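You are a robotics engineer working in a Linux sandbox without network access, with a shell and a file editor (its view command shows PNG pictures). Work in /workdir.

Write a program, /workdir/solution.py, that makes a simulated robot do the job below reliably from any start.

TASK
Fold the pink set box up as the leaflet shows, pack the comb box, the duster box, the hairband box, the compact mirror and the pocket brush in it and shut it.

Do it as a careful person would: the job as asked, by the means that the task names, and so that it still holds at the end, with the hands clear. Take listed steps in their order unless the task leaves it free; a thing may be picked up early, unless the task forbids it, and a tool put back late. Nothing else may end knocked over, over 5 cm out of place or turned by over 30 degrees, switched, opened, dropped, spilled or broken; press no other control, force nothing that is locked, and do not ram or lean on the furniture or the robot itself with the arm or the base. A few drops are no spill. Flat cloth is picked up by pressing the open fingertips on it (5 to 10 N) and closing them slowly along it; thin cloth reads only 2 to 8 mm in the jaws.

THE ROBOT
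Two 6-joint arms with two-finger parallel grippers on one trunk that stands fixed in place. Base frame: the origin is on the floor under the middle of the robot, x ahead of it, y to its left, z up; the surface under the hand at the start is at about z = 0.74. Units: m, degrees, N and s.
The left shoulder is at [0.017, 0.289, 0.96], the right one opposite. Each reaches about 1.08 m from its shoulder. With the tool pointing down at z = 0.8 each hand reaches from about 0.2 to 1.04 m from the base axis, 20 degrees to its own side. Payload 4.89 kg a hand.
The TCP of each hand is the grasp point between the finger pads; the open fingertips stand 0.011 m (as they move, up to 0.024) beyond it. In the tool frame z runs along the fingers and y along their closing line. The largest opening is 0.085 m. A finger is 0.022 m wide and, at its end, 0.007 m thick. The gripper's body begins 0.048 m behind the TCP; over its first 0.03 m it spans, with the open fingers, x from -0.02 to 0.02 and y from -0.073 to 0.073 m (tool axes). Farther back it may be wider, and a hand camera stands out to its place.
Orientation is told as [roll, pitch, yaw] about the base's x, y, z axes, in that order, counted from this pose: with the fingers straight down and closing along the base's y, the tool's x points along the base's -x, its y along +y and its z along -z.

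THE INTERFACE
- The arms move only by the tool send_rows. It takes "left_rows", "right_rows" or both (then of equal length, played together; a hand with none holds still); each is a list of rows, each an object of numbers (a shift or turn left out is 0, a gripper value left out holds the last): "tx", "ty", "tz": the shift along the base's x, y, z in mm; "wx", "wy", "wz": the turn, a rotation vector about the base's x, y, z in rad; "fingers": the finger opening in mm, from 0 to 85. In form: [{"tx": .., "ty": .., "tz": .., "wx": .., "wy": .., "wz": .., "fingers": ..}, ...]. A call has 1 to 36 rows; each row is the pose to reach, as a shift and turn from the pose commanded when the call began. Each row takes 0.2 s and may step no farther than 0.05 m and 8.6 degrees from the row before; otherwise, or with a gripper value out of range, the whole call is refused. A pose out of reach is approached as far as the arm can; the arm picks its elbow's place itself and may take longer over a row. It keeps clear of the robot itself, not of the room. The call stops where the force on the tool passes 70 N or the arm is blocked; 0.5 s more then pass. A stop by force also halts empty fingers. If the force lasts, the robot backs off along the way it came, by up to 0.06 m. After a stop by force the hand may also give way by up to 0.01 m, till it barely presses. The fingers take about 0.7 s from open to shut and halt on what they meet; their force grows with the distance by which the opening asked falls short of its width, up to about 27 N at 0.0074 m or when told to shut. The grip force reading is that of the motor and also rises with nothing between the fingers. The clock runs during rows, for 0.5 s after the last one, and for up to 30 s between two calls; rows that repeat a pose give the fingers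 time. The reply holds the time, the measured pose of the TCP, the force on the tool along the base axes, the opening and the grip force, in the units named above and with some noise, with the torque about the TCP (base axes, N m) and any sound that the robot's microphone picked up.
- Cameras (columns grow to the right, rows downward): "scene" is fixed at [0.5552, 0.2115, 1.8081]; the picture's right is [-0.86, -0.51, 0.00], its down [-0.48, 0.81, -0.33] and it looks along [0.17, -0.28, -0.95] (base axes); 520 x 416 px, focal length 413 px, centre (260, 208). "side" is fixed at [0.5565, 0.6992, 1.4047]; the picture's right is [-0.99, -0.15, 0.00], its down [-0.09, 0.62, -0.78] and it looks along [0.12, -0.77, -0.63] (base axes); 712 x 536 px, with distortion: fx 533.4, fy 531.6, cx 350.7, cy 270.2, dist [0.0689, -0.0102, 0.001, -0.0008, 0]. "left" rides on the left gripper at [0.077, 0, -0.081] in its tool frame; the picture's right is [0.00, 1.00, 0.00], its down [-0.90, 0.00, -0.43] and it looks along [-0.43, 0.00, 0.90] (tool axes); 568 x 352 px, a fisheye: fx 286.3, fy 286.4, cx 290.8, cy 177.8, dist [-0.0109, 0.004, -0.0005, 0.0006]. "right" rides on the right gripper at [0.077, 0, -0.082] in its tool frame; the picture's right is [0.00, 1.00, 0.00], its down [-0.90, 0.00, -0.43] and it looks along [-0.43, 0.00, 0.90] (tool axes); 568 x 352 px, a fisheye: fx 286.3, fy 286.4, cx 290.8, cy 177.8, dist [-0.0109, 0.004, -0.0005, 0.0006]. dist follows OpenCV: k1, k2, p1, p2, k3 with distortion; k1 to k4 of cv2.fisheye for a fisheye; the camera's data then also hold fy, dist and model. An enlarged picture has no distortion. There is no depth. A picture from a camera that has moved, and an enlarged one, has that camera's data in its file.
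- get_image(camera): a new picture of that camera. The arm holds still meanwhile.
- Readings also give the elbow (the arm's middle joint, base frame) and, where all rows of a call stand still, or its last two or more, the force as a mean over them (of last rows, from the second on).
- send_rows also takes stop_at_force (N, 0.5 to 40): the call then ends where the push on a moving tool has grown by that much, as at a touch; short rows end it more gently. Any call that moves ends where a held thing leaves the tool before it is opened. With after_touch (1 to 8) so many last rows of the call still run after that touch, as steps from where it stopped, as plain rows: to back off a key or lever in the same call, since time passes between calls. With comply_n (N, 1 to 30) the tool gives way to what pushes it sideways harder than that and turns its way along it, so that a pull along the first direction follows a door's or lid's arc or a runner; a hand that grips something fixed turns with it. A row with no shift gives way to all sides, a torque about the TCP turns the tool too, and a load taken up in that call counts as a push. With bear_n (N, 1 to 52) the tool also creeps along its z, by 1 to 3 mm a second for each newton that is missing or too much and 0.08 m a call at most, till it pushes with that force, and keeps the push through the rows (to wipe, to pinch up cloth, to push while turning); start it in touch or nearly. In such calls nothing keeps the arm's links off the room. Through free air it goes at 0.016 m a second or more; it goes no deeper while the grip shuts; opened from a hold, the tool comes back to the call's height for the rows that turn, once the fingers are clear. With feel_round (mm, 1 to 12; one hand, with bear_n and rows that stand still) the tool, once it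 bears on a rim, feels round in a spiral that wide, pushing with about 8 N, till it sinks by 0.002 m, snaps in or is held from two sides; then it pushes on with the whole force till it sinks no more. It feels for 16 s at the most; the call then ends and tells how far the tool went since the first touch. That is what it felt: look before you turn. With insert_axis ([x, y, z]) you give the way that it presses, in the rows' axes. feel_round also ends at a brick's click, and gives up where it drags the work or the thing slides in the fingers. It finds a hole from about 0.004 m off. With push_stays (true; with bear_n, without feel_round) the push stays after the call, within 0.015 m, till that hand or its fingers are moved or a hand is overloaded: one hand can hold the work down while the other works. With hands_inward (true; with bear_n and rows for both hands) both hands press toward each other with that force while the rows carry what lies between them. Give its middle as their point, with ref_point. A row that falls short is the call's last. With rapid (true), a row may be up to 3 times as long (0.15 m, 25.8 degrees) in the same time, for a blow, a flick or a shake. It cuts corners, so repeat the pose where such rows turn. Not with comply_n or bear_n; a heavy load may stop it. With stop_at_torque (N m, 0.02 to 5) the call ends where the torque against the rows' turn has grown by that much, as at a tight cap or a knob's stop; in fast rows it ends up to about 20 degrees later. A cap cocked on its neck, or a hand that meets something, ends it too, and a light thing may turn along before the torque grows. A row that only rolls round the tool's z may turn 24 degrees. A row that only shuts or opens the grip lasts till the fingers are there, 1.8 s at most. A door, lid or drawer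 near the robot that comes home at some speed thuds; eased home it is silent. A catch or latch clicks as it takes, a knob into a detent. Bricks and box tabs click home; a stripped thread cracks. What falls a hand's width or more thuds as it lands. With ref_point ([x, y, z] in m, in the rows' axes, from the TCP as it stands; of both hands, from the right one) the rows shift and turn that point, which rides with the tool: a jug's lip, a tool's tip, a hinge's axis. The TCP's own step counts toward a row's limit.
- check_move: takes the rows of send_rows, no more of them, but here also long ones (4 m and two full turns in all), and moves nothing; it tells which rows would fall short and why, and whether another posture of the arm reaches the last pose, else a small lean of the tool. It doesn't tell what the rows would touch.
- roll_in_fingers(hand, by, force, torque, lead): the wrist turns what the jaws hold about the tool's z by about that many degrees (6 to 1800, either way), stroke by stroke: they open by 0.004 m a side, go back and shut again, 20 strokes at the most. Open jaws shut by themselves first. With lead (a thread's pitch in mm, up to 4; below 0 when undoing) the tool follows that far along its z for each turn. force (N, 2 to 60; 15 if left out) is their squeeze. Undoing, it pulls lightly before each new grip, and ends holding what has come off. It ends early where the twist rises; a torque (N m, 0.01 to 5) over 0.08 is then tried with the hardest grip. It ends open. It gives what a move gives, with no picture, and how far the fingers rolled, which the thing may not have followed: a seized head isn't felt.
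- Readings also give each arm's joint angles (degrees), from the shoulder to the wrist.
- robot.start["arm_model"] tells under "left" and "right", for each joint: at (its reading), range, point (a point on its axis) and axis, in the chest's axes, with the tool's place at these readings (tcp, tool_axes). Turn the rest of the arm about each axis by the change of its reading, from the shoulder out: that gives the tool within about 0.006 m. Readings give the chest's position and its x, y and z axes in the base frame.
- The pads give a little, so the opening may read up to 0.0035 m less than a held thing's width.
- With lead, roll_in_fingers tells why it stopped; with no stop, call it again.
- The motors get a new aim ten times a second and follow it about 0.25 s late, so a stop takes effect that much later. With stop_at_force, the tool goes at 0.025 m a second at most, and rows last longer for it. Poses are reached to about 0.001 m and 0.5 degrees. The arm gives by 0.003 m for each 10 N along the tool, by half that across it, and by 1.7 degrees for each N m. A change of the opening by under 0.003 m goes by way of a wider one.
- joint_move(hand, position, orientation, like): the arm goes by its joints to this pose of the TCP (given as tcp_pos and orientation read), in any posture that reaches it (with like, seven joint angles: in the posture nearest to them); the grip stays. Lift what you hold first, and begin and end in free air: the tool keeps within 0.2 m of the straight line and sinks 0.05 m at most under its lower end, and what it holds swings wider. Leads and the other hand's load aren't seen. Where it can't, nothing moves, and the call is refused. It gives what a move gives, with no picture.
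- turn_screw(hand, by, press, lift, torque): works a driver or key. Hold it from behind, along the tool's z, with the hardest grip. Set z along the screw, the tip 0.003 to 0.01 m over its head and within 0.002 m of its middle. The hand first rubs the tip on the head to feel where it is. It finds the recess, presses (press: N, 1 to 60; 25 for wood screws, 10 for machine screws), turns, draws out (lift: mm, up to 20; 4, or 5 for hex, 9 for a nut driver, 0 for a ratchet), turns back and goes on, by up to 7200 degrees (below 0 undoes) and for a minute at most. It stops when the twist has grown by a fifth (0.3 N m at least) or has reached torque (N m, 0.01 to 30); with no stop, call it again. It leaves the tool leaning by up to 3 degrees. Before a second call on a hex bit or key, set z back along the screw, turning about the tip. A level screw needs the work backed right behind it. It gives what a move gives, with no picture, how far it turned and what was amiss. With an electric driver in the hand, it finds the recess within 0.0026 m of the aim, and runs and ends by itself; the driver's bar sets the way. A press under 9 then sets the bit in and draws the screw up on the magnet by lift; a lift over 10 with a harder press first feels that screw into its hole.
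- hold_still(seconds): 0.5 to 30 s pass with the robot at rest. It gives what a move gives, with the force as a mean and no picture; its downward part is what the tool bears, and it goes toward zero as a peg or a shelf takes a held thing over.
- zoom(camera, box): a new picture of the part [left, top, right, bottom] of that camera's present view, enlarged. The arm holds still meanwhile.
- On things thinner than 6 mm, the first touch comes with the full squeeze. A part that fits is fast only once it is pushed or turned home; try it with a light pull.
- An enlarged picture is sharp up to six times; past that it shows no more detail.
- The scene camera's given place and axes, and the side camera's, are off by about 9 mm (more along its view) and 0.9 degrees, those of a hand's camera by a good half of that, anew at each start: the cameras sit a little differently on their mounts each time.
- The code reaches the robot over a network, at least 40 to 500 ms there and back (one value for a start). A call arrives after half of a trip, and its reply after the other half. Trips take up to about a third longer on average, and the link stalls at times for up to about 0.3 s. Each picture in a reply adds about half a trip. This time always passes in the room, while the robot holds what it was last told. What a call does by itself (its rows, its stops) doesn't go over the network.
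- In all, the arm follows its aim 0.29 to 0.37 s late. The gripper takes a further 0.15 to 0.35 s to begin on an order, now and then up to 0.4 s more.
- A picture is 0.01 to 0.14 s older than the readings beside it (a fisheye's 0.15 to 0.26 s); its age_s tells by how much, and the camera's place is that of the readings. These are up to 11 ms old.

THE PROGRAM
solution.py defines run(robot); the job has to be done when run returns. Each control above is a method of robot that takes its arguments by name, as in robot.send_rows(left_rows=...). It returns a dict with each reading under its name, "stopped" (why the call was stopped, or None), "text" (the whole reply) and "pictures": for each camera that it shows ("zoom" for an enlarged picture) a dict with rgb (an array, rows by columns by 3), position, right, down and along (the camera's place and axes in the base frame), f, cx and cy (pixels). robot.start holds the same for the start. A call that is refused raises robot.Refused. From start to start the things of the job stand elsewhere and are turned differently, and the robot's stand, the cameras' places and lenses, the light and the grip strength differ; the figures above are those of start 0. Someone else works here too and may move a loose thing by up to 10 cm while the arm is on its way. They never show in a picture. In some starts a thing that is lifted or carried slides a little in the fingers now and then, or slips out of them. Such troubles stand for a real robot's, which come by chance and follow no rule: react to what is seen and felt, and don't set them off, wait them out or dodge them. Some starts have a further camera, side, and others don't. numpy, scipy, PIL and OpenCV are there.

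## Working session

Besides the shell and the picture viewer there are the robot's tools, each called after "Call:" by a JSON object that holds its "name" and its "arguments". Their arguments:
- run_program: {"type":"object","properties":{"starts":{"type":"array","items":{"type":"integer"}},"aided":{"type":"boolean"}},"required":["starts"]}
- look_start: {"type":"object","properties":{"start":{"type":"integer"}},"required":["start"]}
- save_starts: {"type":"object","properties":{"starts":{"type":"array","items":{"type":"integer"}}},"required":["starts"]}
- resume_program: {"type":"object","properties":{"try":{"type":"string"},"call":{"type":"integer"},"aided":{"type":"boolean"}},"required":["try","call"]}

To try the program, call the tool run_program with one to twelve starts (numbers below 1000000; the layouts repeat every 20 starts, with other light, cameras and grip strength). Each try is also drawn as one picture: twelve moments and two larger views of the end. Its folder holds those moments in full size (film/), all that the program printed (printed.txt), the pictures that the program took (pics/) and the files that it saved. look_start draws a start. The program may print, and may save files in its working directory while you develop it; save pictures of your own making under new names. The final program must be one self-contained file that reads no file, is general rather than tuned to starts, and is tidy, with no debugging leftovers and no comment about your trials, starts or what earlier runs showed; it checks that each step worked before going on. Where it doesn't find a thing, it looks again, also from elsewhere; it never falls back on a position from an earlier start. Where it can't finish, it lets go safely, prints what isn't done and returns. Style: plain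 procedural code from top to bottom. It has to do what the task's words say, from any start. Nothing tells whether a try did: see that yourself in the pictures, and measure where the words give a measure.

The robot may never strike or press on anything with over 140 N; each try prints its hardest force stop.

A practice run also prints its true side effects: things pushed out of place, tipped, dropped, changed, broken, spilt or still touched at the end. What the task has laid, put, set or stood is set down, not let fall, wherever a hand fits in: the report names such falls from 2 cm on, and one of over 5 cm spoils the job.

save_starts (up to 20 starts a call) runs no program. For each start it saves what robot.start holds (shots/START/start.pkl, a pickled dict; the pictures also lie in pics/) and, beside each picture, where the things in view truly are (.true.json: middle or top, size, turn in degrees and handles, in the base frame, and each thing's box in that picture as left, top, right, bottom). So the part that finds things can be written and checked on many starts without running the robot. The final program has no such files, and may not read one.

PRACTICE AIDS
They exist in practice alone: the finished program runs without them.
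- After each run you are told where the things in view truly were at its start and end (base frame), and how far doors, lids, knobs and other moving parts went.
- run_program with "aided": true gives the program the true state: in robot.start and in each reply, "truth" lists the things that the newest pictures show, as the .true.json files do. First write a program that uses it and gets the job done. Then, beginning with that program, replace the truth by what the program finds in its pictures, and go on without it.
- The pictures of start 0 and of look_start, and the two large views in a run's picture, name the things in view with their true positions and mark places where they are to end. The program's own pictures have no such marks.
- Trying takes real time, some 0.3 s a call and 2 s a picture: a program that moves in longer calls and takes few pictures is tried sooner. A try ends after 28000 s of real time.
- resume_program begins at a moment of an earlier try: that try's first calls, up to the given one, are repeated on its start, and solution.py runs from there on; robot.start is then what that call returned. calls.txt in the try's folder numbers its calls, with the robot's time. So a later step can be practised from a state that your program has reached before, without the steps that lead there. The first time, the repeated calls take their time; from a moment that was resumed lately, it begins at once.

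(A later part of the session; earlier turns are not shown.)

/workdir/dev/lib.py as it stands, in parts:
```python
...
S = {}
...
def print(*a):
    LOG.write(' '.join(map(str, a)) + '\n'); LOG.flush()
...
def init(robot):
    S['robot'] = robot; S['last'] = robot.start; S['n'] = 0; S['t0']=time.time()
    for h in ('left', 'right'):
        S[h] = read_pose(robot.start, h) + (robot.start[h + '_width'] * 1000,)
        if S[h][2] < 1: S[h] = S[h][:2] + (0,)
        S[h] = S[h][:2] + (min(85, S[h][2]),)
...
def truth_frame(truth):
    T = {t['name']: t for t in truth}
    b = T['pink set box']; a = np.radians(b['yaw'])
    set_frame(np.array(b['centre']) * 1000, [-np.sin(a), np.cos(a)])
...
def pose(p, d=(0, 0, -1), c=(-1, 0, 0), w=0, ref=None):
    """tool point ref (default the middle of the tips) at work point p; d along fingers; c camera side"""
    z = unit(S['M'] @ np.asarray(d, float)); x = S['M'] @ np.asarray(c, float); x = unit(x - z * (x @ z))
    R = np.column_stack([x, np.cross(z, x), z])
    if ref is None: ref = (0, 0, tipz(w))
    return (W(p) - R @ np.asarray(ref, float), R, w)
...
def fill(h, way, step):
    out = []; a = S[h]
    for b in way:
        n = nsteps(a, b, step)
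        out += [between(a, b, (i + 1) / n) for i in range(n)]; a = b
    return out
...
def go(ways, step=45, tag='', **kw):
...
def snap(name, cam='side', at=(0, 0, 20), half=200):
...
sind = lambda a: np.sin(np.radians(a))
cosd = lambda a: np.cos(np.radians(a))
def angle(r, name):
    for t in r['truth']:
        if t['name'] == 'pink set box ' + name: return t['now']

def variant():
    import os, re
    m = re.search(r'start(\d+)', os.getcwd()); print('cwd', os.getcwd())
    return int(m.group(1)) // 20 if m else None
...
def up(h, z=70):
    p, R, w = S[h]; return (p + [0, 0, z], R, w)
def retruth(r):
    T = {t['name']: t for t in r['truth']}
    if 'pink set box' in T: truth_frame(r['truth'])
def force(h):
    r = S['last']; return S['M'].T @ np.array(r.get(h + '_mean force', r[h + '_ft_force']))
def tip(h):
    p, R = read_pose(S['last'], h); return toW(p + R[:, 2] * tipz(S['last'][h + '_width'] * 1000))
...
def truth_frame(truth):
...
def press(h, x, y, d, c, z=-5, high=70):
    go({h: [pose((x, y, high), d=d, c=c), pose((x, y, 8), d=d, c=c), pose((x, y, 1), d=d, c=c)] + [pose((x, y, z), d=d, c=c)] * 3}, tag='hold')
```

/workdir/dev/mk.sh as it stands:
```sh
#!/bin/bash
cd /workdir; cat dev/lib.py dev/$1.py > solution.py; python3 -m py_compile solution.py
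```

```bash
cd /workdir; for s in 11 31 4; do grep -B1 -A2 -E "stopped" runs/016_start$s/log.txt | grep -E "stopped|===" | cut -c1-200; done; cat > dev/e14.py <<'E'
UP = np.array([0, 0, 1.0])
def npose(hinge, n, th, r, dz=0, lean=0, c=None, w=0):
    n = np.array(n, float)
    d = -UP * cosd(lean) + n * sind(lean); back = n * cosd(lean) + UP * sind(lean)
    return pose(np.array(hinge, float) + n * r * cosd(th) + UP * (r * sind(th) + dz) + back * 11, d=d, c=c, w=w)
def catch(h, name, hinge, n, L, c, pre, lean, ths, shrink, step):
    E = lambda th, r, dz=0: npose(hinge, n, th, r, dz, lean, c)
    go({h: [up(h, max(0, 60 - tip(h)[2])), E(0, L + 6, 60), E(0, L + 6, 8)] + [E(0, L + 6, 0)] * 2 + [E(0, L + 5, -3)]})
    go({h: fill(h, [E(0, L - pre, -3)], step) + [E(0, L - pre, -3)] * 2})
    info = 'inside %.1f z %.1f' % (L + 11 - (tip(h) - hinge) @ np.array(n), tip(h)[2]), np.round(force(h), 1)
    go({h: [E(t, L - pre - shrink * (i + 1), -1) for i, t in enumerate(ths)] + [E(ths[-1], L - pre - shrink * len(ths), -1)] * 5})
    f = np.round(force(h), 1)
    go({h: [E(20, L + 15), E(0, L + 15, 60)]})
    r = snap('res', 'side'); retruth(r)
    print('=== RESULT', name, angle(r, name), *info, f)
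def run(robot):
    init(robot); truth_frame(robot.start['truth']); v = variant()
    F, B = S['F'], S['B']
    dB, cB = (0, -0.2, -1), (0, 1, 0); dF, cF = (0, 0.2, -1), (0, -1, 0); cN = (-1, 0, 0)
    a = [(3, 0, [8, 16, 24, 32], 0.7, 3), (5, 0, [8, 16, 24, 32], 0.7, 3), (3.5, 2, [4, 10, 16, 24, 32], 1, 3), (3.5, -2, [16, 32], 1.5, 8)][v]
    go({F: [pose((120, -60, 70), c=cN)], B: [pose((0, 70, 70), d=dB, c=cB)]})
    press(B, 0, 70, dB, cB)
    catch(F, 'left side', (106, -60, 0), (1, 0, 0), 52.3, cN, *a)
    catch(F, 'right side', (-106, -60, 0), (-1, 0, 0), 52.3, cN, *a)
    catch(F, 'inner wall', (0, -139, 0), (0, -1, 0), 53, cF, *a)
    go({B: [up(B), pose((-100, 260, 100), c=cN)]})
    press(F, 0, 150, dF, cF)
    catch(B, 'left lid wing', (102.5, 260, 0), (1, 0, 0), 45.5, cN, *a)
    catch(B, 'right lid wing', (-102.5, 260, 0), (-1, 0, 0), 45.5, cN, *a)
    catch(B, 'lid flap', (0, 298.6, 0), (0, 1, 0), 45.4, cB, *a)
    go({F: [up(F)]})
E
dev/mk.sh e14
```

```text
[27] t=55.2 rt=107  l err=[  4.7  -1.  -30. ] 0.2deg w=0.0 Fl=[-0.4 -0.3  1.2] Fr=[ 1.2  0.3 -0.1] stops so far: 1, the hardest at 70 N stopped in row 6 (left hand): the force on the tool passed its l
[18] t=38.2 rt=70  l err=[  3.2   0.2 -30.1] 0.1deg w=0.1 Fl=[0.8 0.9 1.9] Fr=[-0.3  0.3 -0.9] stops so far: 1, the hardest at 70 N stopped in row 5 (left hand): the force on the tool passed its limit
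[27] t=53.9 rt=101  l err=[  7.2  -0.3 -30.1] 0.3deg w=0.1 Fl=[ 1.3 -1.1  2.3] Fr=[-0.3  0.2 -1.1] stops so far: 2, the hardest at 70 N stopped in row 6 (left hand): the force on the tool passed its l
[18] t=38.2 rt=70  r err=[ -1.4  -0.7 -30. ] 0.2deg w=0.0 Fl=[ 0.6 -0.3  0.5] Fr=[ 0.3 -0.6  1. ] stops so far: 1, the hardest at 70 N stopped in row 4 (right hand): the force on the tool passed its l
[21] t=42.1 rt=77  r err=[ -0.4  -0.9 -27.1] 0.1deg w=0.0 Fl=[ 0.4 -0.4  0. ] Fr=[ 3.2 -0.   2. ] stops so far: 2, the hardest at 70 N stopped in row 3 (right hand): the force on the tool passed its l
[24] t=46.3 rt=86  r err=[  0.5   1.  -30.3] 0.2deg w=0.0 Fl=[ 0.2 -0.4  0.2] Fr=[-0.3  0.2  7.7] stops so far: 3, the hardest at 70 N stopped in row 5 (right hand): the force on the tool passed its l
[27] t=51.1 rt=95  r err=[  3.3  -0.3 -30.1] 0.4deg w=0.0 Fl=[0.3 0.1 0.4] Fr=[ 2.  -0.9  1.5] stops so far: 4, the hardest at 70 N stopped in row 5 (right hand): the force on the tool passed its limi
```

Call:
{"name": "run_program", "arguments": {"starts": [11,31,51,71], "aided": true}}

```text
start 11: the program ran to its end; ended at 73 s after 35 calls; force stops 0; side effects: none; picture: runs/017_start11/film.png
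truly, at the start (base frame, m): pink set box middle [0.679, 0.159, 0.741], turned 162.0 degrees; comb box middle [0.719, -0.364, 0.748], turned 169.0 degrees; pink set box inside top [0.679, 0.158, 0.742], turned 162.0 degrees; duster box middle [0.506, -0.296, 0.753], turned 103.0 degrees; hairband box middle [0.805, -0.23, 0.751], turned -42.0 degrees; compact mirror middle [0.568, 0.443, 0.748], turned 58.0 degrees; pocket brush middle [0.7, 0.472, 0.752], turned -32.0 degrees; pink set box inner wall middle [0.732, 0.318, 0.741], turned to -0.0 degrees (shut 90.0, open 0.0); pink set box wall top middle [0.723, 0.291, 0.741], turned to -0.0 degrees (shut 90.0, open 0.0); pink set box right front ear middle [0.59, 0.307, 0.741], turned to -0.0 degrees (shut 90.0, open 0.0); pink set box lid flap middle [0.578, -0.145, 0.741], turned to 0.0 degrees (shut 90.0, open 0.0); pink set box front wall middle [0.714, 0.264, 0.741], turned to -0.0 degrees (shut 90.0, open 0.0); pink set box lid middle [0.61, -0.047, 0.741], turned to 0.0 degrees (shut 90.0, open 0.0); pink set box right lid wing middle [0.492, -0.012, 0.741], turned to 0.0 degrees (shut 90.0, open 0.0); pink set box left front ear middle [0.84, 0.223, 0.741], turned to -0.0 degrees (shut 90.0, open 0.0); pink set box left lid wing middle [0.726, -0.09, 0.741], turned to 0.0 degrees (shut 90.0, open 0.0)
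truly, at the end (base frame, m): pink set box middle [0.681, 0.158, 0.741], turned 162.0 degrees; comb box middle [0.719, -0.364, 0.748], turned 169.0 degrees; pink set box inside top [0.681, 0.156, 0.742], turned 162.0 degrees; duster box middle [0.506, -0.296, 0.753], turned 103.0 degrees; hairband box middle [0.805, -0.23, 0.751], turned -42.0 degrees; compact mirror middle [0.568, 0.443, 0.748], turned 58.0 degrees; pocket brush middle [0.7, 0.472, 0.752], turned -32.0 degrees; pink set box lid flap middle [0.581, -0.147, 0.745], turned to 10.1 degrees (shut 90.0, open 0.0); pink set box back wall middle [0.646, 0.052, 0.741], turned to -0.1 degrees (shut 90.0, open 0.0); pink set box lid middle [0.613, -0.049, 0.741], turned to 0.1 degrees (shut 90.0, open 0.0); pink set box right back ear middle [0.522, 0.094, 0.745], turned to 0.1 degrees (shut 90.0, open 0.0); pink set box left back ear middle [0.771, 0.012, 0.745], turned to 0.1 degrees (shut 90.0, open 0.0); pink set box right lid wing middle [0.495, -0.014, 0.744], turned to 7.6 degrees (shut 90.0, open 0.0); pink set box left lid wing middle [0.728, -0.091, 0.745], turned to 11.2 degrees (shut 90.0, open 0.0); pink set box right side middle [0.556, 0.199, 0.745], turned to 8.1 degrees (shut 90.0, open 0.0); pink set box left side middle [0.806, 0.116, 0.745], turned to 9.7 degrees (shut 90.0, open 0.0)
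truly, parts that move: pink set box inner wall turns from 90 (shut) to 0 (open) degrees: -0 at the start, -0 to 16 on the way, 2.5 at the end; pink set box wall top turns from 90 (shut) to 0 (open) degrees: -0 at the start, -0 to 14.3 on the way, 0.1 at the end; pink set box right front ear turns from 90 (shut) to 0 (open) degrees: -0 at the start, -0 to -0 on the way, -0 at the end; pink set box lid flap turns from 90 (shut) to 0 (open) degrees: 0 at the start, 0 to 27.8 on the way, 10.1 at the end; pink set box front wall turns from 90 (shut) to 0 (open) degrees: -0 at the start, -0.1 to -0 on the way, -0 at the end; pink set box lid turns from 90 (shut) to 0 (open) degrees: 0 at the start, -0.1 to 0.2 on the way, 0.1 at the end; pink set box right lid wing turns from 90 (shut) to 0 (open) degrees: 0 at the start, 0 to 24.3 on the way, 7.6 at the end; pink set box left front ear turns from 90 (shut) to 0 (open) degrees: -0 at the start, -0 to -0 on the way, -0 at the end

start 31: the program ran to its end; ended at 75 s after 35 calls; force stops 0; side effects: none; picture: runs/017_start31/film.png
truly, at the start (base frame, m): pink set box middle [0.679, 0.159, 0.741], turned 162.0 degrees; comb box middle [0.719, -0.364, 0.748], turned 169.0 degrees; pink set box inside top [0.679, 0.158, 0.742], turned 162.0 degrees; duster box middle [0.506, -0.296, 0.753], turned 103.0 degrees; hairband box middle [0.805, -0.23, 0.751], turned -42.0 degrees; compact mirror middle [0.568, 0.443, 0.748], turned 58.0 degrees; pocket brush middle [0.7, 0.472, 0.752], turned -32.0 degrees; pink set box lid flap middle [0.578, -0.145, 0.741], turned to 0.0 degrees (shut 90.0, open 0.0); pink set box inner wall middle [0.732, 0.318, 0.741], turned to -0.0 degrees (shut 90.0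, open 0.0); pink set box left lid wing middle [0.726, -0.09, 0.741], turned to 0.0 degrees (shut 90.0, open 0.0); pink set box wall top middle [0.723, 0.291, 0.741], turned to -0.0 degrees (shut 90.0, open 0.0); pink set box lid middle [0.61, -0.047, 0.741], turned to 0.0 degrees (shut 90.0, open 0.0); pink set box front wall middle [0.714, 0.264, 0.741], turned to -0.0 degrees (shut 90.0, open 0.0); pink set box right front ear middle [0.59, 0.307, 0.741], turned to -0.0 degrees (shut 90.0, open 0.0); pink set box right side middle [0.554, 0.201, 0.741], turned to 0.0 degrees (shut 90.0, open 0.0); pink set box right lid wing middle [0.492, -0.012, 0.741], turned to 0.0 degrees (shut 90.0, open 0.0)
truly, at the end (base frame, m): pink set box middle [0.682, 0.158, 0.741], turned 162.0 degrees; comb box middle [0.719, -0.364, 0.748], turned 169.0 degrees; pink set box inside top [0.682, 0.157, 0.742], turned 162.0 degrees; duster box middle [0.506, -0.296, 0.753], turned 103.0 degrees; hairband box middle [0.805, -0.23, 0.751], turned -42.0 degrees; compact mirror middle [0.568, 0.443, 0.748], turned 58.0 degrees; pocket brush middle [0.7, 0.472, 0.752], turned -32.0 degrees; pink set box back wall middle [0.647, 0.053, 0.741], turned to -0.1 degrees (shut 90.0, open 0.0); pink set box lid flap middle [0.582, -0.146, 0.745], turned to 9.3 degrees (shut 90.0, open 0.0); pink set box lid middle [0.614, -0.048, 0.741], turned to 0.1 degrees (shut 90.0, open 0.0); pink set box right back ear middle [0.523, 0.095, 0.745], turned to 0.1 degrees (shut 90.0, open 0.0); pink set box left back ear middle [0.772, 0.013, 0.746], turned to 0.1 degrees (shut 90.0, open 0.0); pink set box right lid wing middle [0.496, -0.014, 0.744], turned to 7.8 degrees (shut 90.0, open 0.0); pink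 set box left lid wing middle [0.73, -0.09, 0.744], turned to 9.8 degrees (shut 90.0, open 0.0); pink set box right side middle [0.557, 0.199, 0.745], turned to 7.8 degrees (shut 90.0, open 0.0); pink set box left side middle [0.807, 0.118, 0.746], turned to 10.6 degrees (shut 90.0, open 0.0)
truly, parts that move: pink set box lid flap turns from 90 (shut) to 0 (open) degrees: 0 at the start, 0 to 26.8 on the way, 9.3 at the end; pink set box inner wall turns from 90 (shut) to 0 (open) degrees: -0 at the start, -0 to 17.1 on the way, 3.5 at the end; pink set box left lid wing turns from 90 (shut) to 0 (open) degrees: 0 at the start, 0 to 28.5 on the way, 9.8 at the end; pink set box wall top turns from 90 (shut) to 0 (open) degrees: -0 at the start, -0 to 13.6 on the way, 0 at the end; pink set box lid turns from 90 (shut) to 0 (open) degrees: 0 at the start, -0.1 to 0.1 on the way, 0.1 at the end; pink set box front wall turns from 90 (shut) to 0 (open) degrees: -0 at the start, -0.1 to -0 on the way, -0 at the end; pink set box right front ear turns from 90 (shut) to 0 (open) degrees: -0 at the start, -0 to -0 on the way, -0 at the end; pink set box right side turns from 90 (shut) to 0 (open) degrees: 0 at the start, 0 to 26 on the way, 7.8 at the end

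start 51: the program ran to its end; ended at 72 s after 35 calls; force stops 0; side effects: none; picture: runs/017_start51/film.png
truly, at the start (base frame, m): pink set box middle [0.679, 0.159, 0.741], turned 162.0 degrees; comb box middle [0.719, -0.364, 0.748], turned 169.0 degrees; pink set box inside top [0.679, 0.158, 0.742], turned 162.0 degrees; duster box middle [0.506, -0.296, 0.753], turned 103.0 degrees; hairband box middle [0.805, -0.23, 0.751], turned -42.0 degrees; compact mirror middle [0.568, 0.443, 0.748], turned 58.0 degrees; pocket brush middle [0.7, 0.472, 0.752], turned -32.0 degrees; pink set box right front ear middle [0.59, 0.307, 0.741], turned to -0.0 degrees (shut 90.0, open 0.0); pink set box inner wall middle [0.732, 0.318, 0.741], turned to -0.0 degrees (shut 90.0, open 0.0); pink set box wall top middle [0.723, 0.291, 0.741], turned to -0.0 degrees (shut 90.0, open 0.0); pink set box front wall middle [0.714, 0.264, 0.741], turned to -0.0 degrees (shut 90.0, open 0.0); pink set box lid flap middle [0.578, -0.145, 0.741], turned to 0.0 degrees (shut 90.0, open 0.0); pink set box right side middle [0.554, 0.201, 0.741], turned to 0.0 degrees (shut 90.0, open 0.0); pink set box left lid wing middle [0.726, -0.09, 0.741], turned to 0.0 degrees (shut 90.0, open 0.0); pink set box lid middle [0.61, -0.047, 0.741], turned to 0.0 degrees (shut 90.0, open 0.0); pink set box left front ear middle [0.84, 0.223, 0.741], turned to -0.0 degrees (shut 90.0, open 0.0)
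truly, at the end (base frame, m): pink set box middle [0.683, 0.161, 0.741], turned 162.0 degrees; comb box middle [0.719, -0.364, 0.748], turned 169.0 degrees; pink set box inside top [0.683, 0.159, 0.742], turned 162.0 degrees; duster box middle [0.506, -0.296, 0.753], turned 103.0 degrees; hairband box middle [0.805, -0.23, 0.751], turned -42.0 degrees; compact mirror middle [0.568, 0.443, 0.748], turned 58.0 degrees; pocket brush middle [0.7, 0.472, 0.752], turned -32.0 degrees; pink set box back wall middle [0.648, 0.055, 0.741], turned to -0.1 degrees (shut 90.0, open 0.0); pink set box lid flap middle [0.582, -0.144, 0.745], turned to 9.4 degrees (shut 90.0, open 0.0); pink set box lid middle [0.615, -0.046, 0.741], turned to 0.1 degrees (shut 90.0, open 0.0); pink set box right back ear middle [0.524, 0.097, 0.744], turned to 0.1 degrees (shut 90.0, open 0.0); pink set box left back ear middle [0.773, 0.015, 0.746], turned to 0.1 degrees (shut 90.0, open 0.0); pink set box right lid wing middle [0.497, -0.011, 0.743], turned to 6.2 degrees (shut 90.0, open 0.0); pink set box left lid wing middle [0.73, -0.088, 0.745], turned to 11.3 degrees (shut 90.0, open 0.0); pink set box right side middle [0.558, 0.202, 0.744], turned to 7.2 degrees (shut 90.0, open 0.0); pink set box left side middle [0.808, 0.119, 0.746], turned to 10.0 degrees (shut 90.0, open 0.0)
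truly, parts that move: pink set box right front ear turns from 90 (shut) to 0 (open) degrees: -0 at the start, -0 to -0 on the way, -0 at the end; pink set box inner wall turns from 90 (shut) to 0 (open) degrees: -0 at the start, -0 to 17.1 on the way, 3.3 at the end; pink set box wall top turns from 90 (shut) to 0 (open) degrees: -0 at the start, -0 to 13.8 on the way, 0.1 at the end; pink set box front wall turns from 90 (shut) to 0 (open) degrees: -0 at the start, -0.1 to -0 on the way, -0 at the end; pink set box lid flap turns from 90 (shut) to 0 (open) degrees: 0 at the start, 0 to 26.9 on the way, 9.4 at the end; pink set box right side turns from 90 (shut) to 0 (open) degrees: 0 at the start, 0 to 25.2 on the way, 7.2 at the end; pink set box left lid wing turns from 90 (shut) to 0 (open) degrees: 0 at the start, 0 to 30.9 on the way, 11.3 at the end; pink set box lid turns from 90 (shut) to 0 (open) degrees: 0 at the start, -0.2 to 0.1 on the way, 0.1 at the end

start 71: the program ran to its end; ended at 69 s after 35 calls; force stops 0; side effects: none; picture: runs/017_start71/film.png
truly, at the start (base frame, m): pink set box middle [0.679, 0.159, 0.741], turned 162.0 degrees; comb box middle [0.719, -0.364, 0.748], turned 169.0 degrees; pink set box inside top [0.679, 0.158, 0.742], turned 162.0 degrees; duster box middle [0.506, -0.296, 0.753], turned 103.0 degrees; hairband box middle [0.805, -0.23, 0.751], turned -42.0 degrees; compact mirror middle [0.568, 0.443, 0.748], turned 58.0 degrees; pocket brush middle [0.7, 0.472, 0.752], turned -32.0 degrees; pink set box lid flap middle [0.578, -0.145, 0.741], turned to 0.0 degrees (shut 90.0, open 0.0); pink set box left lid wing middle [0.726, -0.09, 0.741], turned to 0.0 degrees (shut 90.0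, open 0.0); pink set box lid middle [0.61, -0.047, 0.741], turned to 0.0 degrees (shut 90.0, open 0.0); pink set box right front ear middle [0.59, 0.307, 0.741], turned to -0.0 degrees (shut 90.0, open 0.0); pink set box wall top middle [0.723, 0.291, 0.741], turned to -0.0 degrees (shut 90.0, open 0.0); pink set box inner wall middle [0.732, 0.318, 0.741], turned to -0.0 degrees (shut 90.0, open 0.0); pink set box front wall middle [0.714, 0.264, 0.741], turned to -0.0 degrees (shut 90.0, open 0.0); pink set box right side middle [0.554, 0.201, 0.741], turned to 0.0 degrees (shut 90.0, open 0.0); pink set box left back ear middle [0.769, 0.013, 0.741], turned to 0.0 degrees (shut 90.0, open 0.0)
truly, at the end (base frame, m): pink set box middle [0.684, 0.159, 0.741], turned 162.0 degrees; comb box middle [0.719, -0.364, 0.748], turned 169.0 degrees; pink set box inside top [0.683, 0.158, 0.742], turned 162.0 degrees; duster box middle [0.506, -0.296, 0.753], turned 103.0 degrees; hairband box middle [0.805, -0.23, 0.751], turned -42.0 degrees; compact mirror middle [0.568, 0.443, 0.748], turned 58.0 degrees; pocket brush middle [0.7, 0.472, 0.752], turned -32.0 degrees; pink set box lid flap middle [0.584, -0.145, 0.745], turned to 10.7 degrees (shut 90.0, open 0.0); pink set box back wall middle [0.649, 0.054, 0.741], turned to -0.1 degrees (shut 90.0, open 0.0); pink set box lid middle [0.616, -0.048, 0.741], turned to 0.1 degrees (shut 90.0, open 0.0); pink set box right back ear middle [0.524, 0.096, 0.744], turned to 0.1 degrees (shut 90.0, open 0.0); pink set box left back ear middle [0.774, 0.013, 0.746], turned to 0.1 degrees (shut 90.0, open 0.0); pink set box right lid wing middle [0.498, -0.013, 0.743], turned to 6.6 degrees (shut 90.0, open 0.0); pink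 set box left lid wing middle [0.731, -0.09, 0.745], turned to 10.6 degrees (shut 90.0, open 0.0); pink set box right side middle [0.558, 0.2, 0.744], turned to 7.5 degrees (shut 90.0, open 0.0); pink set box left side middle [0.809, 0.118, 0.746], turned to 10.6 degrees (shut 90.0, open 0.0)
truly, parts that move: pink set box lid flap turns from 90 (shut) to 0 (open) degrees: 0 at the start, -0.1 to 30.1 on the way, 10.7 at the end; pink set box left lid wing turns from 90 (shut) to 0 (open) degrees: 0 at the start, 0 to 30.3 on the way, 10.6 at the end; pink set box lid turns from 90 (shut) to 0 (open) degrees: 0 at the start, -0.1 to 0.2 on the way, 0.1 at the end; pink set box right front ear turns from 90 (shut) to 0 (open) degrees: -0 at the start, -0 to -0 on the way, -0 at the end; pink set box wall top turns from 90 (shut) to 0 (open) degrees: -0 at the start, -0.2 to 14 on the way, -0.2 at the end; pink set box inner wall turns from 90 (shut) to 0 (open) degrees: -0 at the start, -0 to 15.9 on the way, 2 at the end; pink set box front wall turns from 90 (shut) to 0 (open) degrees: -0 at the start, -0.1 to -0 on the way, -0 at the end; pink set box right side turns from 90 (shut) to 0 (open) degrees: 0 at the start, 0 to 25.6 on the way, 7.5 at the end
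```

```bash
cd /workdir; for s in 11 31 51 71; do echo START $s; grep -E "===|SHORT|stopped" runs/017_start$s/log.txt | cut -c1-170; done
```

```text
START 11
=== RESULT left side 9.7 inside 1.0 z 0.1 [8.1 0.9 1.6] [ 8.1 -1.   1.8]
=== RESULT right side 8.1 inside 1.0 z -0.2 [-7.1  0.6  7.9] [-10.   -3.3   2.4]
=== RESULT inner wall 2.5 inside 0.0 z 0.1 [-0.4 -8.5  5.2] [ -1.1 -12.9   4.6]
=== RESULT left lid wing 11.2 inside 0.2 z -0.1 [5.1 0.7 5. ] [11.1  3.3  3.6]
=== RESULT right lid wing 7.6 inside -0.2 z -0.1 [-8.6  1.3  9.5] [-8.6  4.8  0.7]
=== RESULT lid flap 10.1 inside 0.3 z -0.2 [-2.   6.3  8.6] [-0.6 15.3  5.2]
START 31
=== RESULT left side 10.6 inside 1.0 z -0.1 [ 8.7 -1.2  0.9] [11.2 -3.3  3.5]
=== RESULT right side 7.7 inside 0.6 z 0.0 [-14.1  -0.   11.6] [-9.6 -3.3  1.9]
=== RESULT inner wall 3.5 inside 0.3 z 0.1 [ -0.6 -10.1   5.4] [ -1.2 -16.1   6.8]
=== RESULT left lid wing 9.8 inside 0.5 z 0.1 [ 9.1 -0.5  2.8] [11.6  2.3  3.4]
=== RESULT right lid wing 7.8 inside 0.8 z -0.1 [-11.5   0.3   9.5] [-10.6   2.9   2. ]
=== RESULT lid flap 9.3 inside 0.8 z -0.1 [-2.8 11.1  9.5] [-0.9 19.3  6.6]
START 51
=== RESULT left side 10.0 inside 0.6 z 0.4 [8.3 0.  4.2] [11.5 -1.8  4. ]
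=== RESULT right side 7.2 inside 0.8 z 0.3 [-5.1  0.1  6.6] [-11.2  -4.3   2.6]
=== RESULT inner wall 3.3 inside 0.0 z 0.4 [-0.7 -7.   4.7] [  0.4 -16.4   6.7]
=== RESULT left lid wing 11.3 inside 0.2 z 0.3 [ 5.7 -0.5  3.7] [14.3  0.9  5. ]
=== RESULT right lid wing 6.2 inside 0.5 z 0.2 [-8.   1.7  8.7] [-12.4   5.4   2.5]
=== RESULT lid flap 9.4 inside 0.8 z 0.3 [-2.6  9.2  9. ] [-1.8 19.7  6.9]
START 71
=== RESULT left side 10.6 inside 0.3 z 0.2 [5.  1.7 5.5] [11.  -3.2  3.9]
=== RESULT right side 7.5 inside 1.3 z 0.2 [-9.7 -0.2 11.1] [-8.5 -1.9  1.7]
=== RESULT inner wall 2.0 inside 0.3 z 0.0 [-1.1 -5.7  5.9] [  0.1 -12.5   4.6]
=== RESULT left lid wing 10.6 inside 1.0 z 0.1 [4.5 0.8 4.8] [14.1  2.6  5. ]
=== RESULT right lid wing 6.6 inside 0.8 z -0.4 [-5.1  2.4  8.6] [-7.3  3.5  0.6]
=== RESULT lid flap 10.7 inside 0.8 z 0.0 [-1.4  6.6  8.2] [-0.6 15.4  6.3]
```

```bash
cd /workdir; ls; ls dev; cat dev/lib.py; cat dev/e14.py; cat dev/mk.sh; cat dev/sheet.py
```

```text
__pycache__
dev
pics
runs
shots
solution.py
start0
a.png
b.png
cam.py
e1.py
e10.py
e11.py
e12.py
e13.py
e14.py
e2.py
e3.py
e4.py
e5.py
e6.py
e7.py
e8.py
e9.py
geom.py
lib.py
mk.sh
rect.py
sheet.py
survey.py
import numpy as np, time, cv2
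from PIL import Image
from scipy.spatial.transform import Rotation as Rot
R0 = np.diag([-1.0, 1.0, -1.0])
S = {}
LOG = open('log.txt', 'w')
def print(*a):
    LOG.write(' '.join(map(str, a)) + '\n'); LOG.flush()
def unit(v):
    v = np.asarray(v, float); return v / np.linalg.norm(v)
def read_pose(r, h):
    return np.array(r[h + '_tcp_pos']) * 1000, Rot.from_euler('xyz', r[h + '_orientation'], degrees=True).as_matrix() @ R0
def init(robot):
    S['robot'] = robot; S['last'] = robot.start; S['n'] = 0; S['t0']=time.time()
    for h in ('left', 'right'):
        S[h] = read_pose(robot.start, h) + (robot.start[h + '_width'] * 1000,)
        if S[h][2] < 1: S[h] = S[h][:2] + (0,)
        S[h] = S[h][:2] + (min(85, S[h][2]),)
def set_frame(c, Y):
    Y = unit([Y[0], Y[1], 0]); X = np.array([Y[1], -Y[0], 0])
    if X[0] < 0: X = -X
    S['O'] = np.array([c[0], c[1], 740.0]); S['M'] = np.column_stack([X, Y, [0, 0, 1]])
    S['B'], S['F'] = ('left', 'right') if Y[1] > 0 else ('right', 'left')
def truth_frame(truth):
    T = {t['name']: t for t in truth}
    b = T['pink set box']; a = np.radians(b['yaw'])
    set_frame(np.array(b['centre']) * 1000, [-np.sin(a), np.cos(a)])
def W(p): return S['O'] + S['M'] @ np.asarray(p, float)
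def toW(p): return S['M'].T @ (np.asarray(p, float) - S['O'])
def tipz(w): return 24.0 - 13.0 * (w / 85.0) ** 2.2
def pose(p, d=(0, 0, -1), c=(-1, 0, 0), w=0, ref=None):
    """tool point ref (default the middle of the tips) at work point p; d along fingers; c camera side"""
    z = unit(S['M'] @ np.asarray(d, float)); x = S['M'] @ np.asarray(c, float); x = unit(x - z * (x @ z))
    R = np.column_stack([x, np.cross(z, x), z])
    if ref is None: ref = (0, 0, tipz(w))
    return (W(p) - R @ np.asarray(ref, float), R, w)
def between(a, b, t):
    return (a[0] + (b[0] - a[0]) * t, Rot.from_rotvec(Rot.from_matrix(b[1] @ a[1].T).as_rotvec() * t).as_matrix() @ a[1], b[2])
def nsteps(a, b, step):
    ang = np.degrees(Rot.from_matrix(b[1] @ a[1].T).magnitude())
    return max(1, int(np.ceil(max(np.linalg.norm(b[0] - a[0]) / step, ang / 8.4))))
def fill(h, way, step):
    out = []; a = S[h]
    for b in way:
        n = nsteps(a, b, step)
        out += [between(a, b, (i + 1) / n) for i in range(n)]; a = b
    return out
def torows(h, seq):
    rows = []
    for p, R, w in seq:
        t = p - S[h][0]; v = Rot.from_matrix(R @ S[h][1].T).as_rotvec()
        rows.append(dict(tx=float(t[0]), ty=float(t[1]), tz=float(t[2]), wx=float(v[0]), wy=float(v[1]), wz=float(v[2]), fingers=float(w)))
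    return rows
def go(ways, step=45, tag='', **kw):
    seqs = {h: fill(h, w, step) for h, w in ways.items()}
    n = max(map(len, seqs.values()))
    for h in seqs: seqs[h] += [seqs[h][-1]] * (n - len(seqs[h]))
    for i in range(0, n, 36):
        first = {h: S[h] for h in seqs}
        r = S['robot'].send_rows(**{h + '_rows': torows(h, s[i:i + 36]) for h, s in seqs.items()}, **kw)
        S['last'] = r; S['n'] += 1
        for h, s in seqs.items():
            S[h] = s[i:i + 36][-1]
        extra = [l for l in r['text'].split('\n') if not l.startswith(('time_s', 'left_', 'right_', 'chest', 'left joints', 'right joints', 'truth'))]
        msg = f"[{S['n']}] t={r['time_s']} rt={time.time() - S['t0']:.0f} {tag} "
        for h in seqs:
            p, R = read_pose(r, h)
            msg += f"{h[0]} err={np.round(S['M'].T @ (p - S[h][0]), 1)} {np.degrees(Rot.from_matrix(R @ S[h][1].T).magnitude()):.1f}deg w={r[h + '_width'] * 1000:.1f} "
            if r['stopped']:
                if 'stop_at_force' in kw:
                    u = unit(S[h][0] - first[h][0]) if np.linalg.norm(S[h][0] - first[h][0]) > 0 else np.zeros(3)
                    S[h] = (first[h][0] + u * ((p - first[h][0]) @ u), S[h][1], S[h][2])
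                else: S[h] = (p, R, S[h][2])
        msg += ' '.join(f"F{h[0]}={np.round(S['M'].T @ np.array(r.get(h + '_mean force', r[h + '_ft_force'])), 1)}" for h in ('left', 'right'))
        print(msg, *[e[:70] for e in extra])
        if 'out of reach' in r['text']: print('!!!!!! FELL SHORT')
        if r['stopped']: break
    return r
def project(cam, P):
    d = np.asarray(P, float) / 1000 - cam['position']
    return np.array([cam['cx'] + cam['f'] * (d @ cam['right']) / (d @ cam['along']), cam['cy'] + cam['f'] * (d @ cam['down']) / (d @ cam['along'])])
CAMS = {}
def show_truth(r):
    if 'truth' not in r: return
    s = ''
    for t in r['truth']:
        if 'now' in t:
            if abs(t['now']) > 0.6: s += f"{t['name'][13:]}={t['now']:.1f} "
        elif t['name'] == 'pink set box': s += f"box={np.round(toW(np.array(t['centre']) * 1000), 0)} yaw={t['yaw']} tilt={t['tilt']} "
    print('    truth:', s)
def snap(name, cam='side', at=(0, 0, 20), half=200):
    if cam in ('left', 'right') or half is None:
        r = S['robot'].get_image(camera=cam); pic = r['pictures'][cam]
    else:
        if cam not in CAMS:
            CAMS[cam] = S['robot'].start.get('pictures', {}).get(cam)
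            if CAMS[cam] is None:
                CAMS[cam] = S['robot'].get_image(camera=cam)['pictures'][cam]; S['n'] += 1
        c = CAMS[cam]; u, v = project(c, W(at)); H, Wd = c['rgb'].shape[:2]
        k = half * c['f'] / np.linalg.norm(W(at) - c['position'] * 1000)
        kx, ky = min(k, Wd / 2), min(k * H / Wd, H / 2)
        u = np.clip(u, kx, Wd - kx); v = np.clip(v, ky, H - ky)
        r = S['robot'].zoom(camera=cam, box=[int(u - kx), int(v - ky), int(u + kx), int(v + ky)]); pic = r['pictures']['zoom']
    S['n'] += 1
    Image.fromarray(pic['rgb']).save(f"s{S['n']:03d}_{name}.png"); print(f"[{S['n']}] snap {name}"); show_truth(r)
    return r
sind = lambda a: np.sin(np.radians(a))
cosd = lambda a: np.cos(np.radians(a))
def angle(r, name):
    for t in r['truth']:
        if t['name'] == 'pink set box ' + name: return t['now']

def variant():
    import os, re
    m = re.search(r'start(\d+)', os.getcwd()); print('cwd', os.getcwd())
    return int(m.group(1)) // 20 if m else None
def wait(t):
    S['robot'].hold_still(seconds=t); S['n'] += 1
def edge_pose(hinge, n, th, r, dz=0, lean=0, c=None, w=0):
    """the tip edge that faces the card lies at radius r, angle th about the hinge. lean>0: top toward the box"""
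    n = np.array(n, float); up = np.array([0, 0, 1.0])
    d = -up * cosd(lean) + n * sind(lean)
    back = n * cosd(lean) + up * sind(lean)
    p = np.array(hinge, float) + n * r * cosd(th) + up * (r * sind(th) + dz) + back * (6.5 + w / 2)
    return pose(p, d=d, c=c, w=w)
def up(h, z=70):
    p, R, w = S[h]; return (p + [0, 0, z], R, w)
def retruth(r):
    T = {t['name']: t for t in r['truth']}
    if 'pink set box' in T: truth_frame(r['truth'])
def force(h):
    r = S['last']; return S['M'].T @ np.array(r.get(h + '_mean force', r[h + '_ft_force']))
def tip(h):
    p, R = read_pose(S['last'], h); return toW(p + R[:, 2] * tipz(S['last'][h + '_width'] * 1000))
PIV = {'right side': (106.1, 0), 'left side': (-106.1, 0), 'front wall': (0, -84.6), 'back wall': (0, 84.6)}
PIV2 = {'lid': ((0, 136.7), 1), 'lid flap': ((0, 298.6), 2), 'left lid wing': ((-102.5, 218.1), 2), 'right lid wing': ((102.5, 218.1), 2), 'wall top': ((0, -136.8), 1), 'inner wall': ((0, -141.3), 1)}
def truth_frame(truth):
    T = {t['name'][13:]: t for t in truth if t['name'].startswith('pink set box')}
    if '' not in T: return
    A = [(0, 0)]; Bp = [T['']['centre'][:2]]
    for n, t in T.items():
        if n in PIV: A.append(PIV[n]); Bp.append(t['pivot'][:2])
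        elif n in PIV2 and t['pivot'][2] < 0.7425: A.append(PIV2[n][0]); Bp.append(t['pivot'][:2])
    A = np.array(A, float); Bp = np.array(Bp) * 1000; a0 = np.radians(T['']['yaw'])
    a = A - A.mean(0); b = Bp - Bp.mean(0); wgt = 60.0 ** 2
    yaw = np.arctan2((a[:, 0] * b[:, 1] - a[:, 1] * b[:, 0]).sum() + wgt * np.sin(a0), (a * b).sum() + wgt * np.cos(a0))
    Rm = np.array([[np.cos(yaw), -np.sin(yaw)], [np.sin(yaw), np.cos(yaw)]])
    set_frame(Bp.mean(0) - Rm @ A.mean(0), Rm[:, 1])
def pad_pose(hinge, n, th, r, dz=0, lean=-2.5, c=None, w=85):
    """open jaws; the outer finger's pad edge lies at radius r, angle th about the hinge"""
    n = np.array(n, float); up = np.array([0, 0, 1.0])
    d = -up * cosd(lean) + n * sind(lean)
    back = n * cosd(lean) + up * sind(lean)
    p = np.array(hinge, float) + n * r * cosd(th) + up * (r * sind(th) + dz) - back * (w / 2)
    return pose(p, d=d, c=c, w=w)
def press(h, x, y, d, c, z=-5, high=70):
    go({h: [pose((x, y, high), d=d, c=c), pose((x, y, 8), d=d, c=c), pose((x, y, 1), d=d, c=c)] + [pose((x, y, z), d=d, c=c)] * 3}, tag='hold')
UP = np.array([0, 0, 1.0])
def npose(hinge, n, th, r, dz=0, lean=0, c=None, w=0):
    n = np.array(n, float)
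    d = -UP * cosd(lean) + n * sind(lean); back = n * cosd(lean) + UP * sind(lean)
    return pose(np.array(hinge, float) + n * r * cosd(th) + UP * (r * sind(th) + dz) + back * 11, d=d, c=c, w=w)
def catch(h, name, hinge, n, L, c, pre, lean, ths, shrink, step):
    E = lambda th, r, dz=0: npose(hinge, n, th, r, dz, lean, c)
    go({h: [up(h, max(0, 60 - tip(h)[2])), E(0, L + 6, 60), E(0, L + 6, 8)] + [E(0, L + 6, 0)] * 2 + [E(0, L + 5, -3)]})
    go({h: fill(h, [E(0, L - pre, -3)], step) + [E(0, L - pre, -3)] * 2})
    info = 'inside %.1f z %.1f' % (L + 11 - (tip(h) - hinge) @ np.array(n), tip(h)[2]), np.round(force(h), 1)
    go({h: [E(t, L - pre - shrink * (i + 1), -1) for i, t in enumerate(ths)] + [E(ths[-1], L - pre - shrink * len(ths), -1)] * 5})
    f = np.round(force(h), 1)
    go({h: [E(20, L + 15), E(0, L + 15, 60)]})
    r = snap('res', 'side'); retruth(r)
    print('=== RESULT', name, angle(r, name), *info, f)
def run(robot):
    init(robot); truth_frame(robot.start['truth']); v = variant()
    F, B = S['F'], S['B']
    dB, cB = (0, -0.2, -1), (0, 1, 0); dF, cF = (0, 0.2, -1), (0, -1, 0); cN = (-1, 0, 0)
    a = [(3, 0, [8, 16, 24, 32], 0.7, 3), (5, 0, [8, 16, 24, 32], 0.7, 3), (3.5, 2, [4, 10, 16, 24, 32], 1, 3), (3.5, -2, [16, 32], 1.5, 8)][v]
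    go({F: [pose((120, -60, 70), c=cN)], B: [pose((0, 70, 70), d=dB, c=cB)]})
    press(B, 0, 70, dB, cB)
    catch(F, 'left side', (106, -60, 0), (1, 0, 0), 52.3, cN, *a)
    catch(F, 'right side', (-106, -60, 0), (-1, 0, 0), 52.3, cN, *a)
    catch(F, 'inner wall', (0, -139, 0), (0, -1, 0), 53, cF, *a)
    go({B: [up(B), pose((-100, 260, 100), c=cN)]})
    press(F, 0, 150, dF, cF)
    catch(B, 'left lid wing', (102.5, 260, 0), (1, 0, 0), 45.5, cN, *a)
    catch(B, 'right lid wing', (-102.5, 260, 0), (-1, 0, 0), 45.5, cN, *a)
    catch(B, 'lid flap', (0, 298.6, 0), (0, 1, 0), 45.4, cB, *a)
    go({F: [up(F)]})
#!/bin/bash
cd /workdir; cat dev/lib.py dev/$1.py > solution.py; python3 -m py_compile solution.py
import sys, glob, numpy as np
from PIL import Image, ImageDraw
import os
d=sys.argv[1] if len(sys.argv)>1 and sys.argv[1]!='-' else sorted(glob.glob('/workdir/runs/*'))[-1]
if not os.path.isdir(d): d=glob.glob(f'/workdir/runs/{d}*')[0]
fs=sorted(glob.glob(d+'/s[0-9]*.png'))
if len(sys.argv)>2 and sys.argv[2]!='-': fs=[f for f in fs if any(k in os.path.basename(f) for k in sys.argv[2].split(','))]
cols=int(sys.argv[3]) if len(sys.argv)>3 else 3
w=int(sys.argv[4]) if len(sys.argv)>4 else 500; h=int(w*0.76)
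out=Image.new('RGB',(cols*w,((len(fs)+cols-1)//cols)*h))
for i,f in enumerate(fs):
    im=Image.open(f).convert('RGB'); k=min(w/im.width,h/im.height); im=im.resize((int(im.width*k),int(im.height*k)),Image.LANCZOS)
    ImageDraw.Draw(im).text((4,4),os.path.basename(f),fill=(255,255,0)); out.paste(im,((i%cols)*w,(i//cols)*h))
out.save('/workdir/dev/a.png'); print(d,len(fs))
```

```bash
cd /workdir; cat dev/cam.py; ls runs | tail -20; ls shots/0 shots/0/pics
```

```text
import numpy as np, cv2, pickle, json, glob
def rays(cam, uv):
    uv=np.asarray(uv,float).reshape(-1,1,2)
    K=np.array([[cam['f'],0,cam['cx']],[0,cam.get('fy',cam['f']),cam['cy']],[0,0,1.]])
    if cam.get('model')=='fisheye': n=cv2.fisheye.undistortPoints(uv,K,np.array(cam['dist'],float))
    elif 'dist' in cam: n=cv2.undistortPoints(uv,K,np.array(cam['dist'],float))
    else: n=cv2.undistortPoints(uv,K,np.zeros(5))
    n=n.reshape(-1,2)
    d=n[:,:1]*np.array(cam['right'])+n[:,1:]*np.array(cam['down'])+np.array(cam['along'])
    return d/np.linalg.norm(d,axis=1,keepdims=True)
def tri(cams,uvs):
    A=np.zeros((3,3));b=np.zeros(3)
    for c,uv in zip(cams,uvs):
        d=rays(c,uv)[0];P=np.eye(3)-np.outer(d,d);A+=P;b+=P@np.array(c['position'])
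    return np.linalg.solve(A,b)
def load(s): return pickle.load(open(f'/workdir/shots/{s}/start.pkl','rb'))
def truth(s):
    T={}
    for f in glob.glob(f'/workdir/shots/{s}/pics/*.true.json'):
        for t in json.load(open(f))['things']: T.setdefault(t['name'],t)
    return T
013_start31
013_start4
013_start51
013_start71
014_start11
014_start31
014_start51
014_start71
014_start91
015_start11
015_start31
015_start51
016_start11
016_start31
016_start4
016_start51
017_start11
017_start31
017_start51
017_start71
shots/0:
pics
start.pkl

shots/0/pics:
000_left.json
000_left.png
000_left.true.json
000_right.json
000_right.png
000_right.true.json
000_scene.json
000_scene.png
000_scene.true.json
000_side.json
000_side.png
000_side.true.json
```

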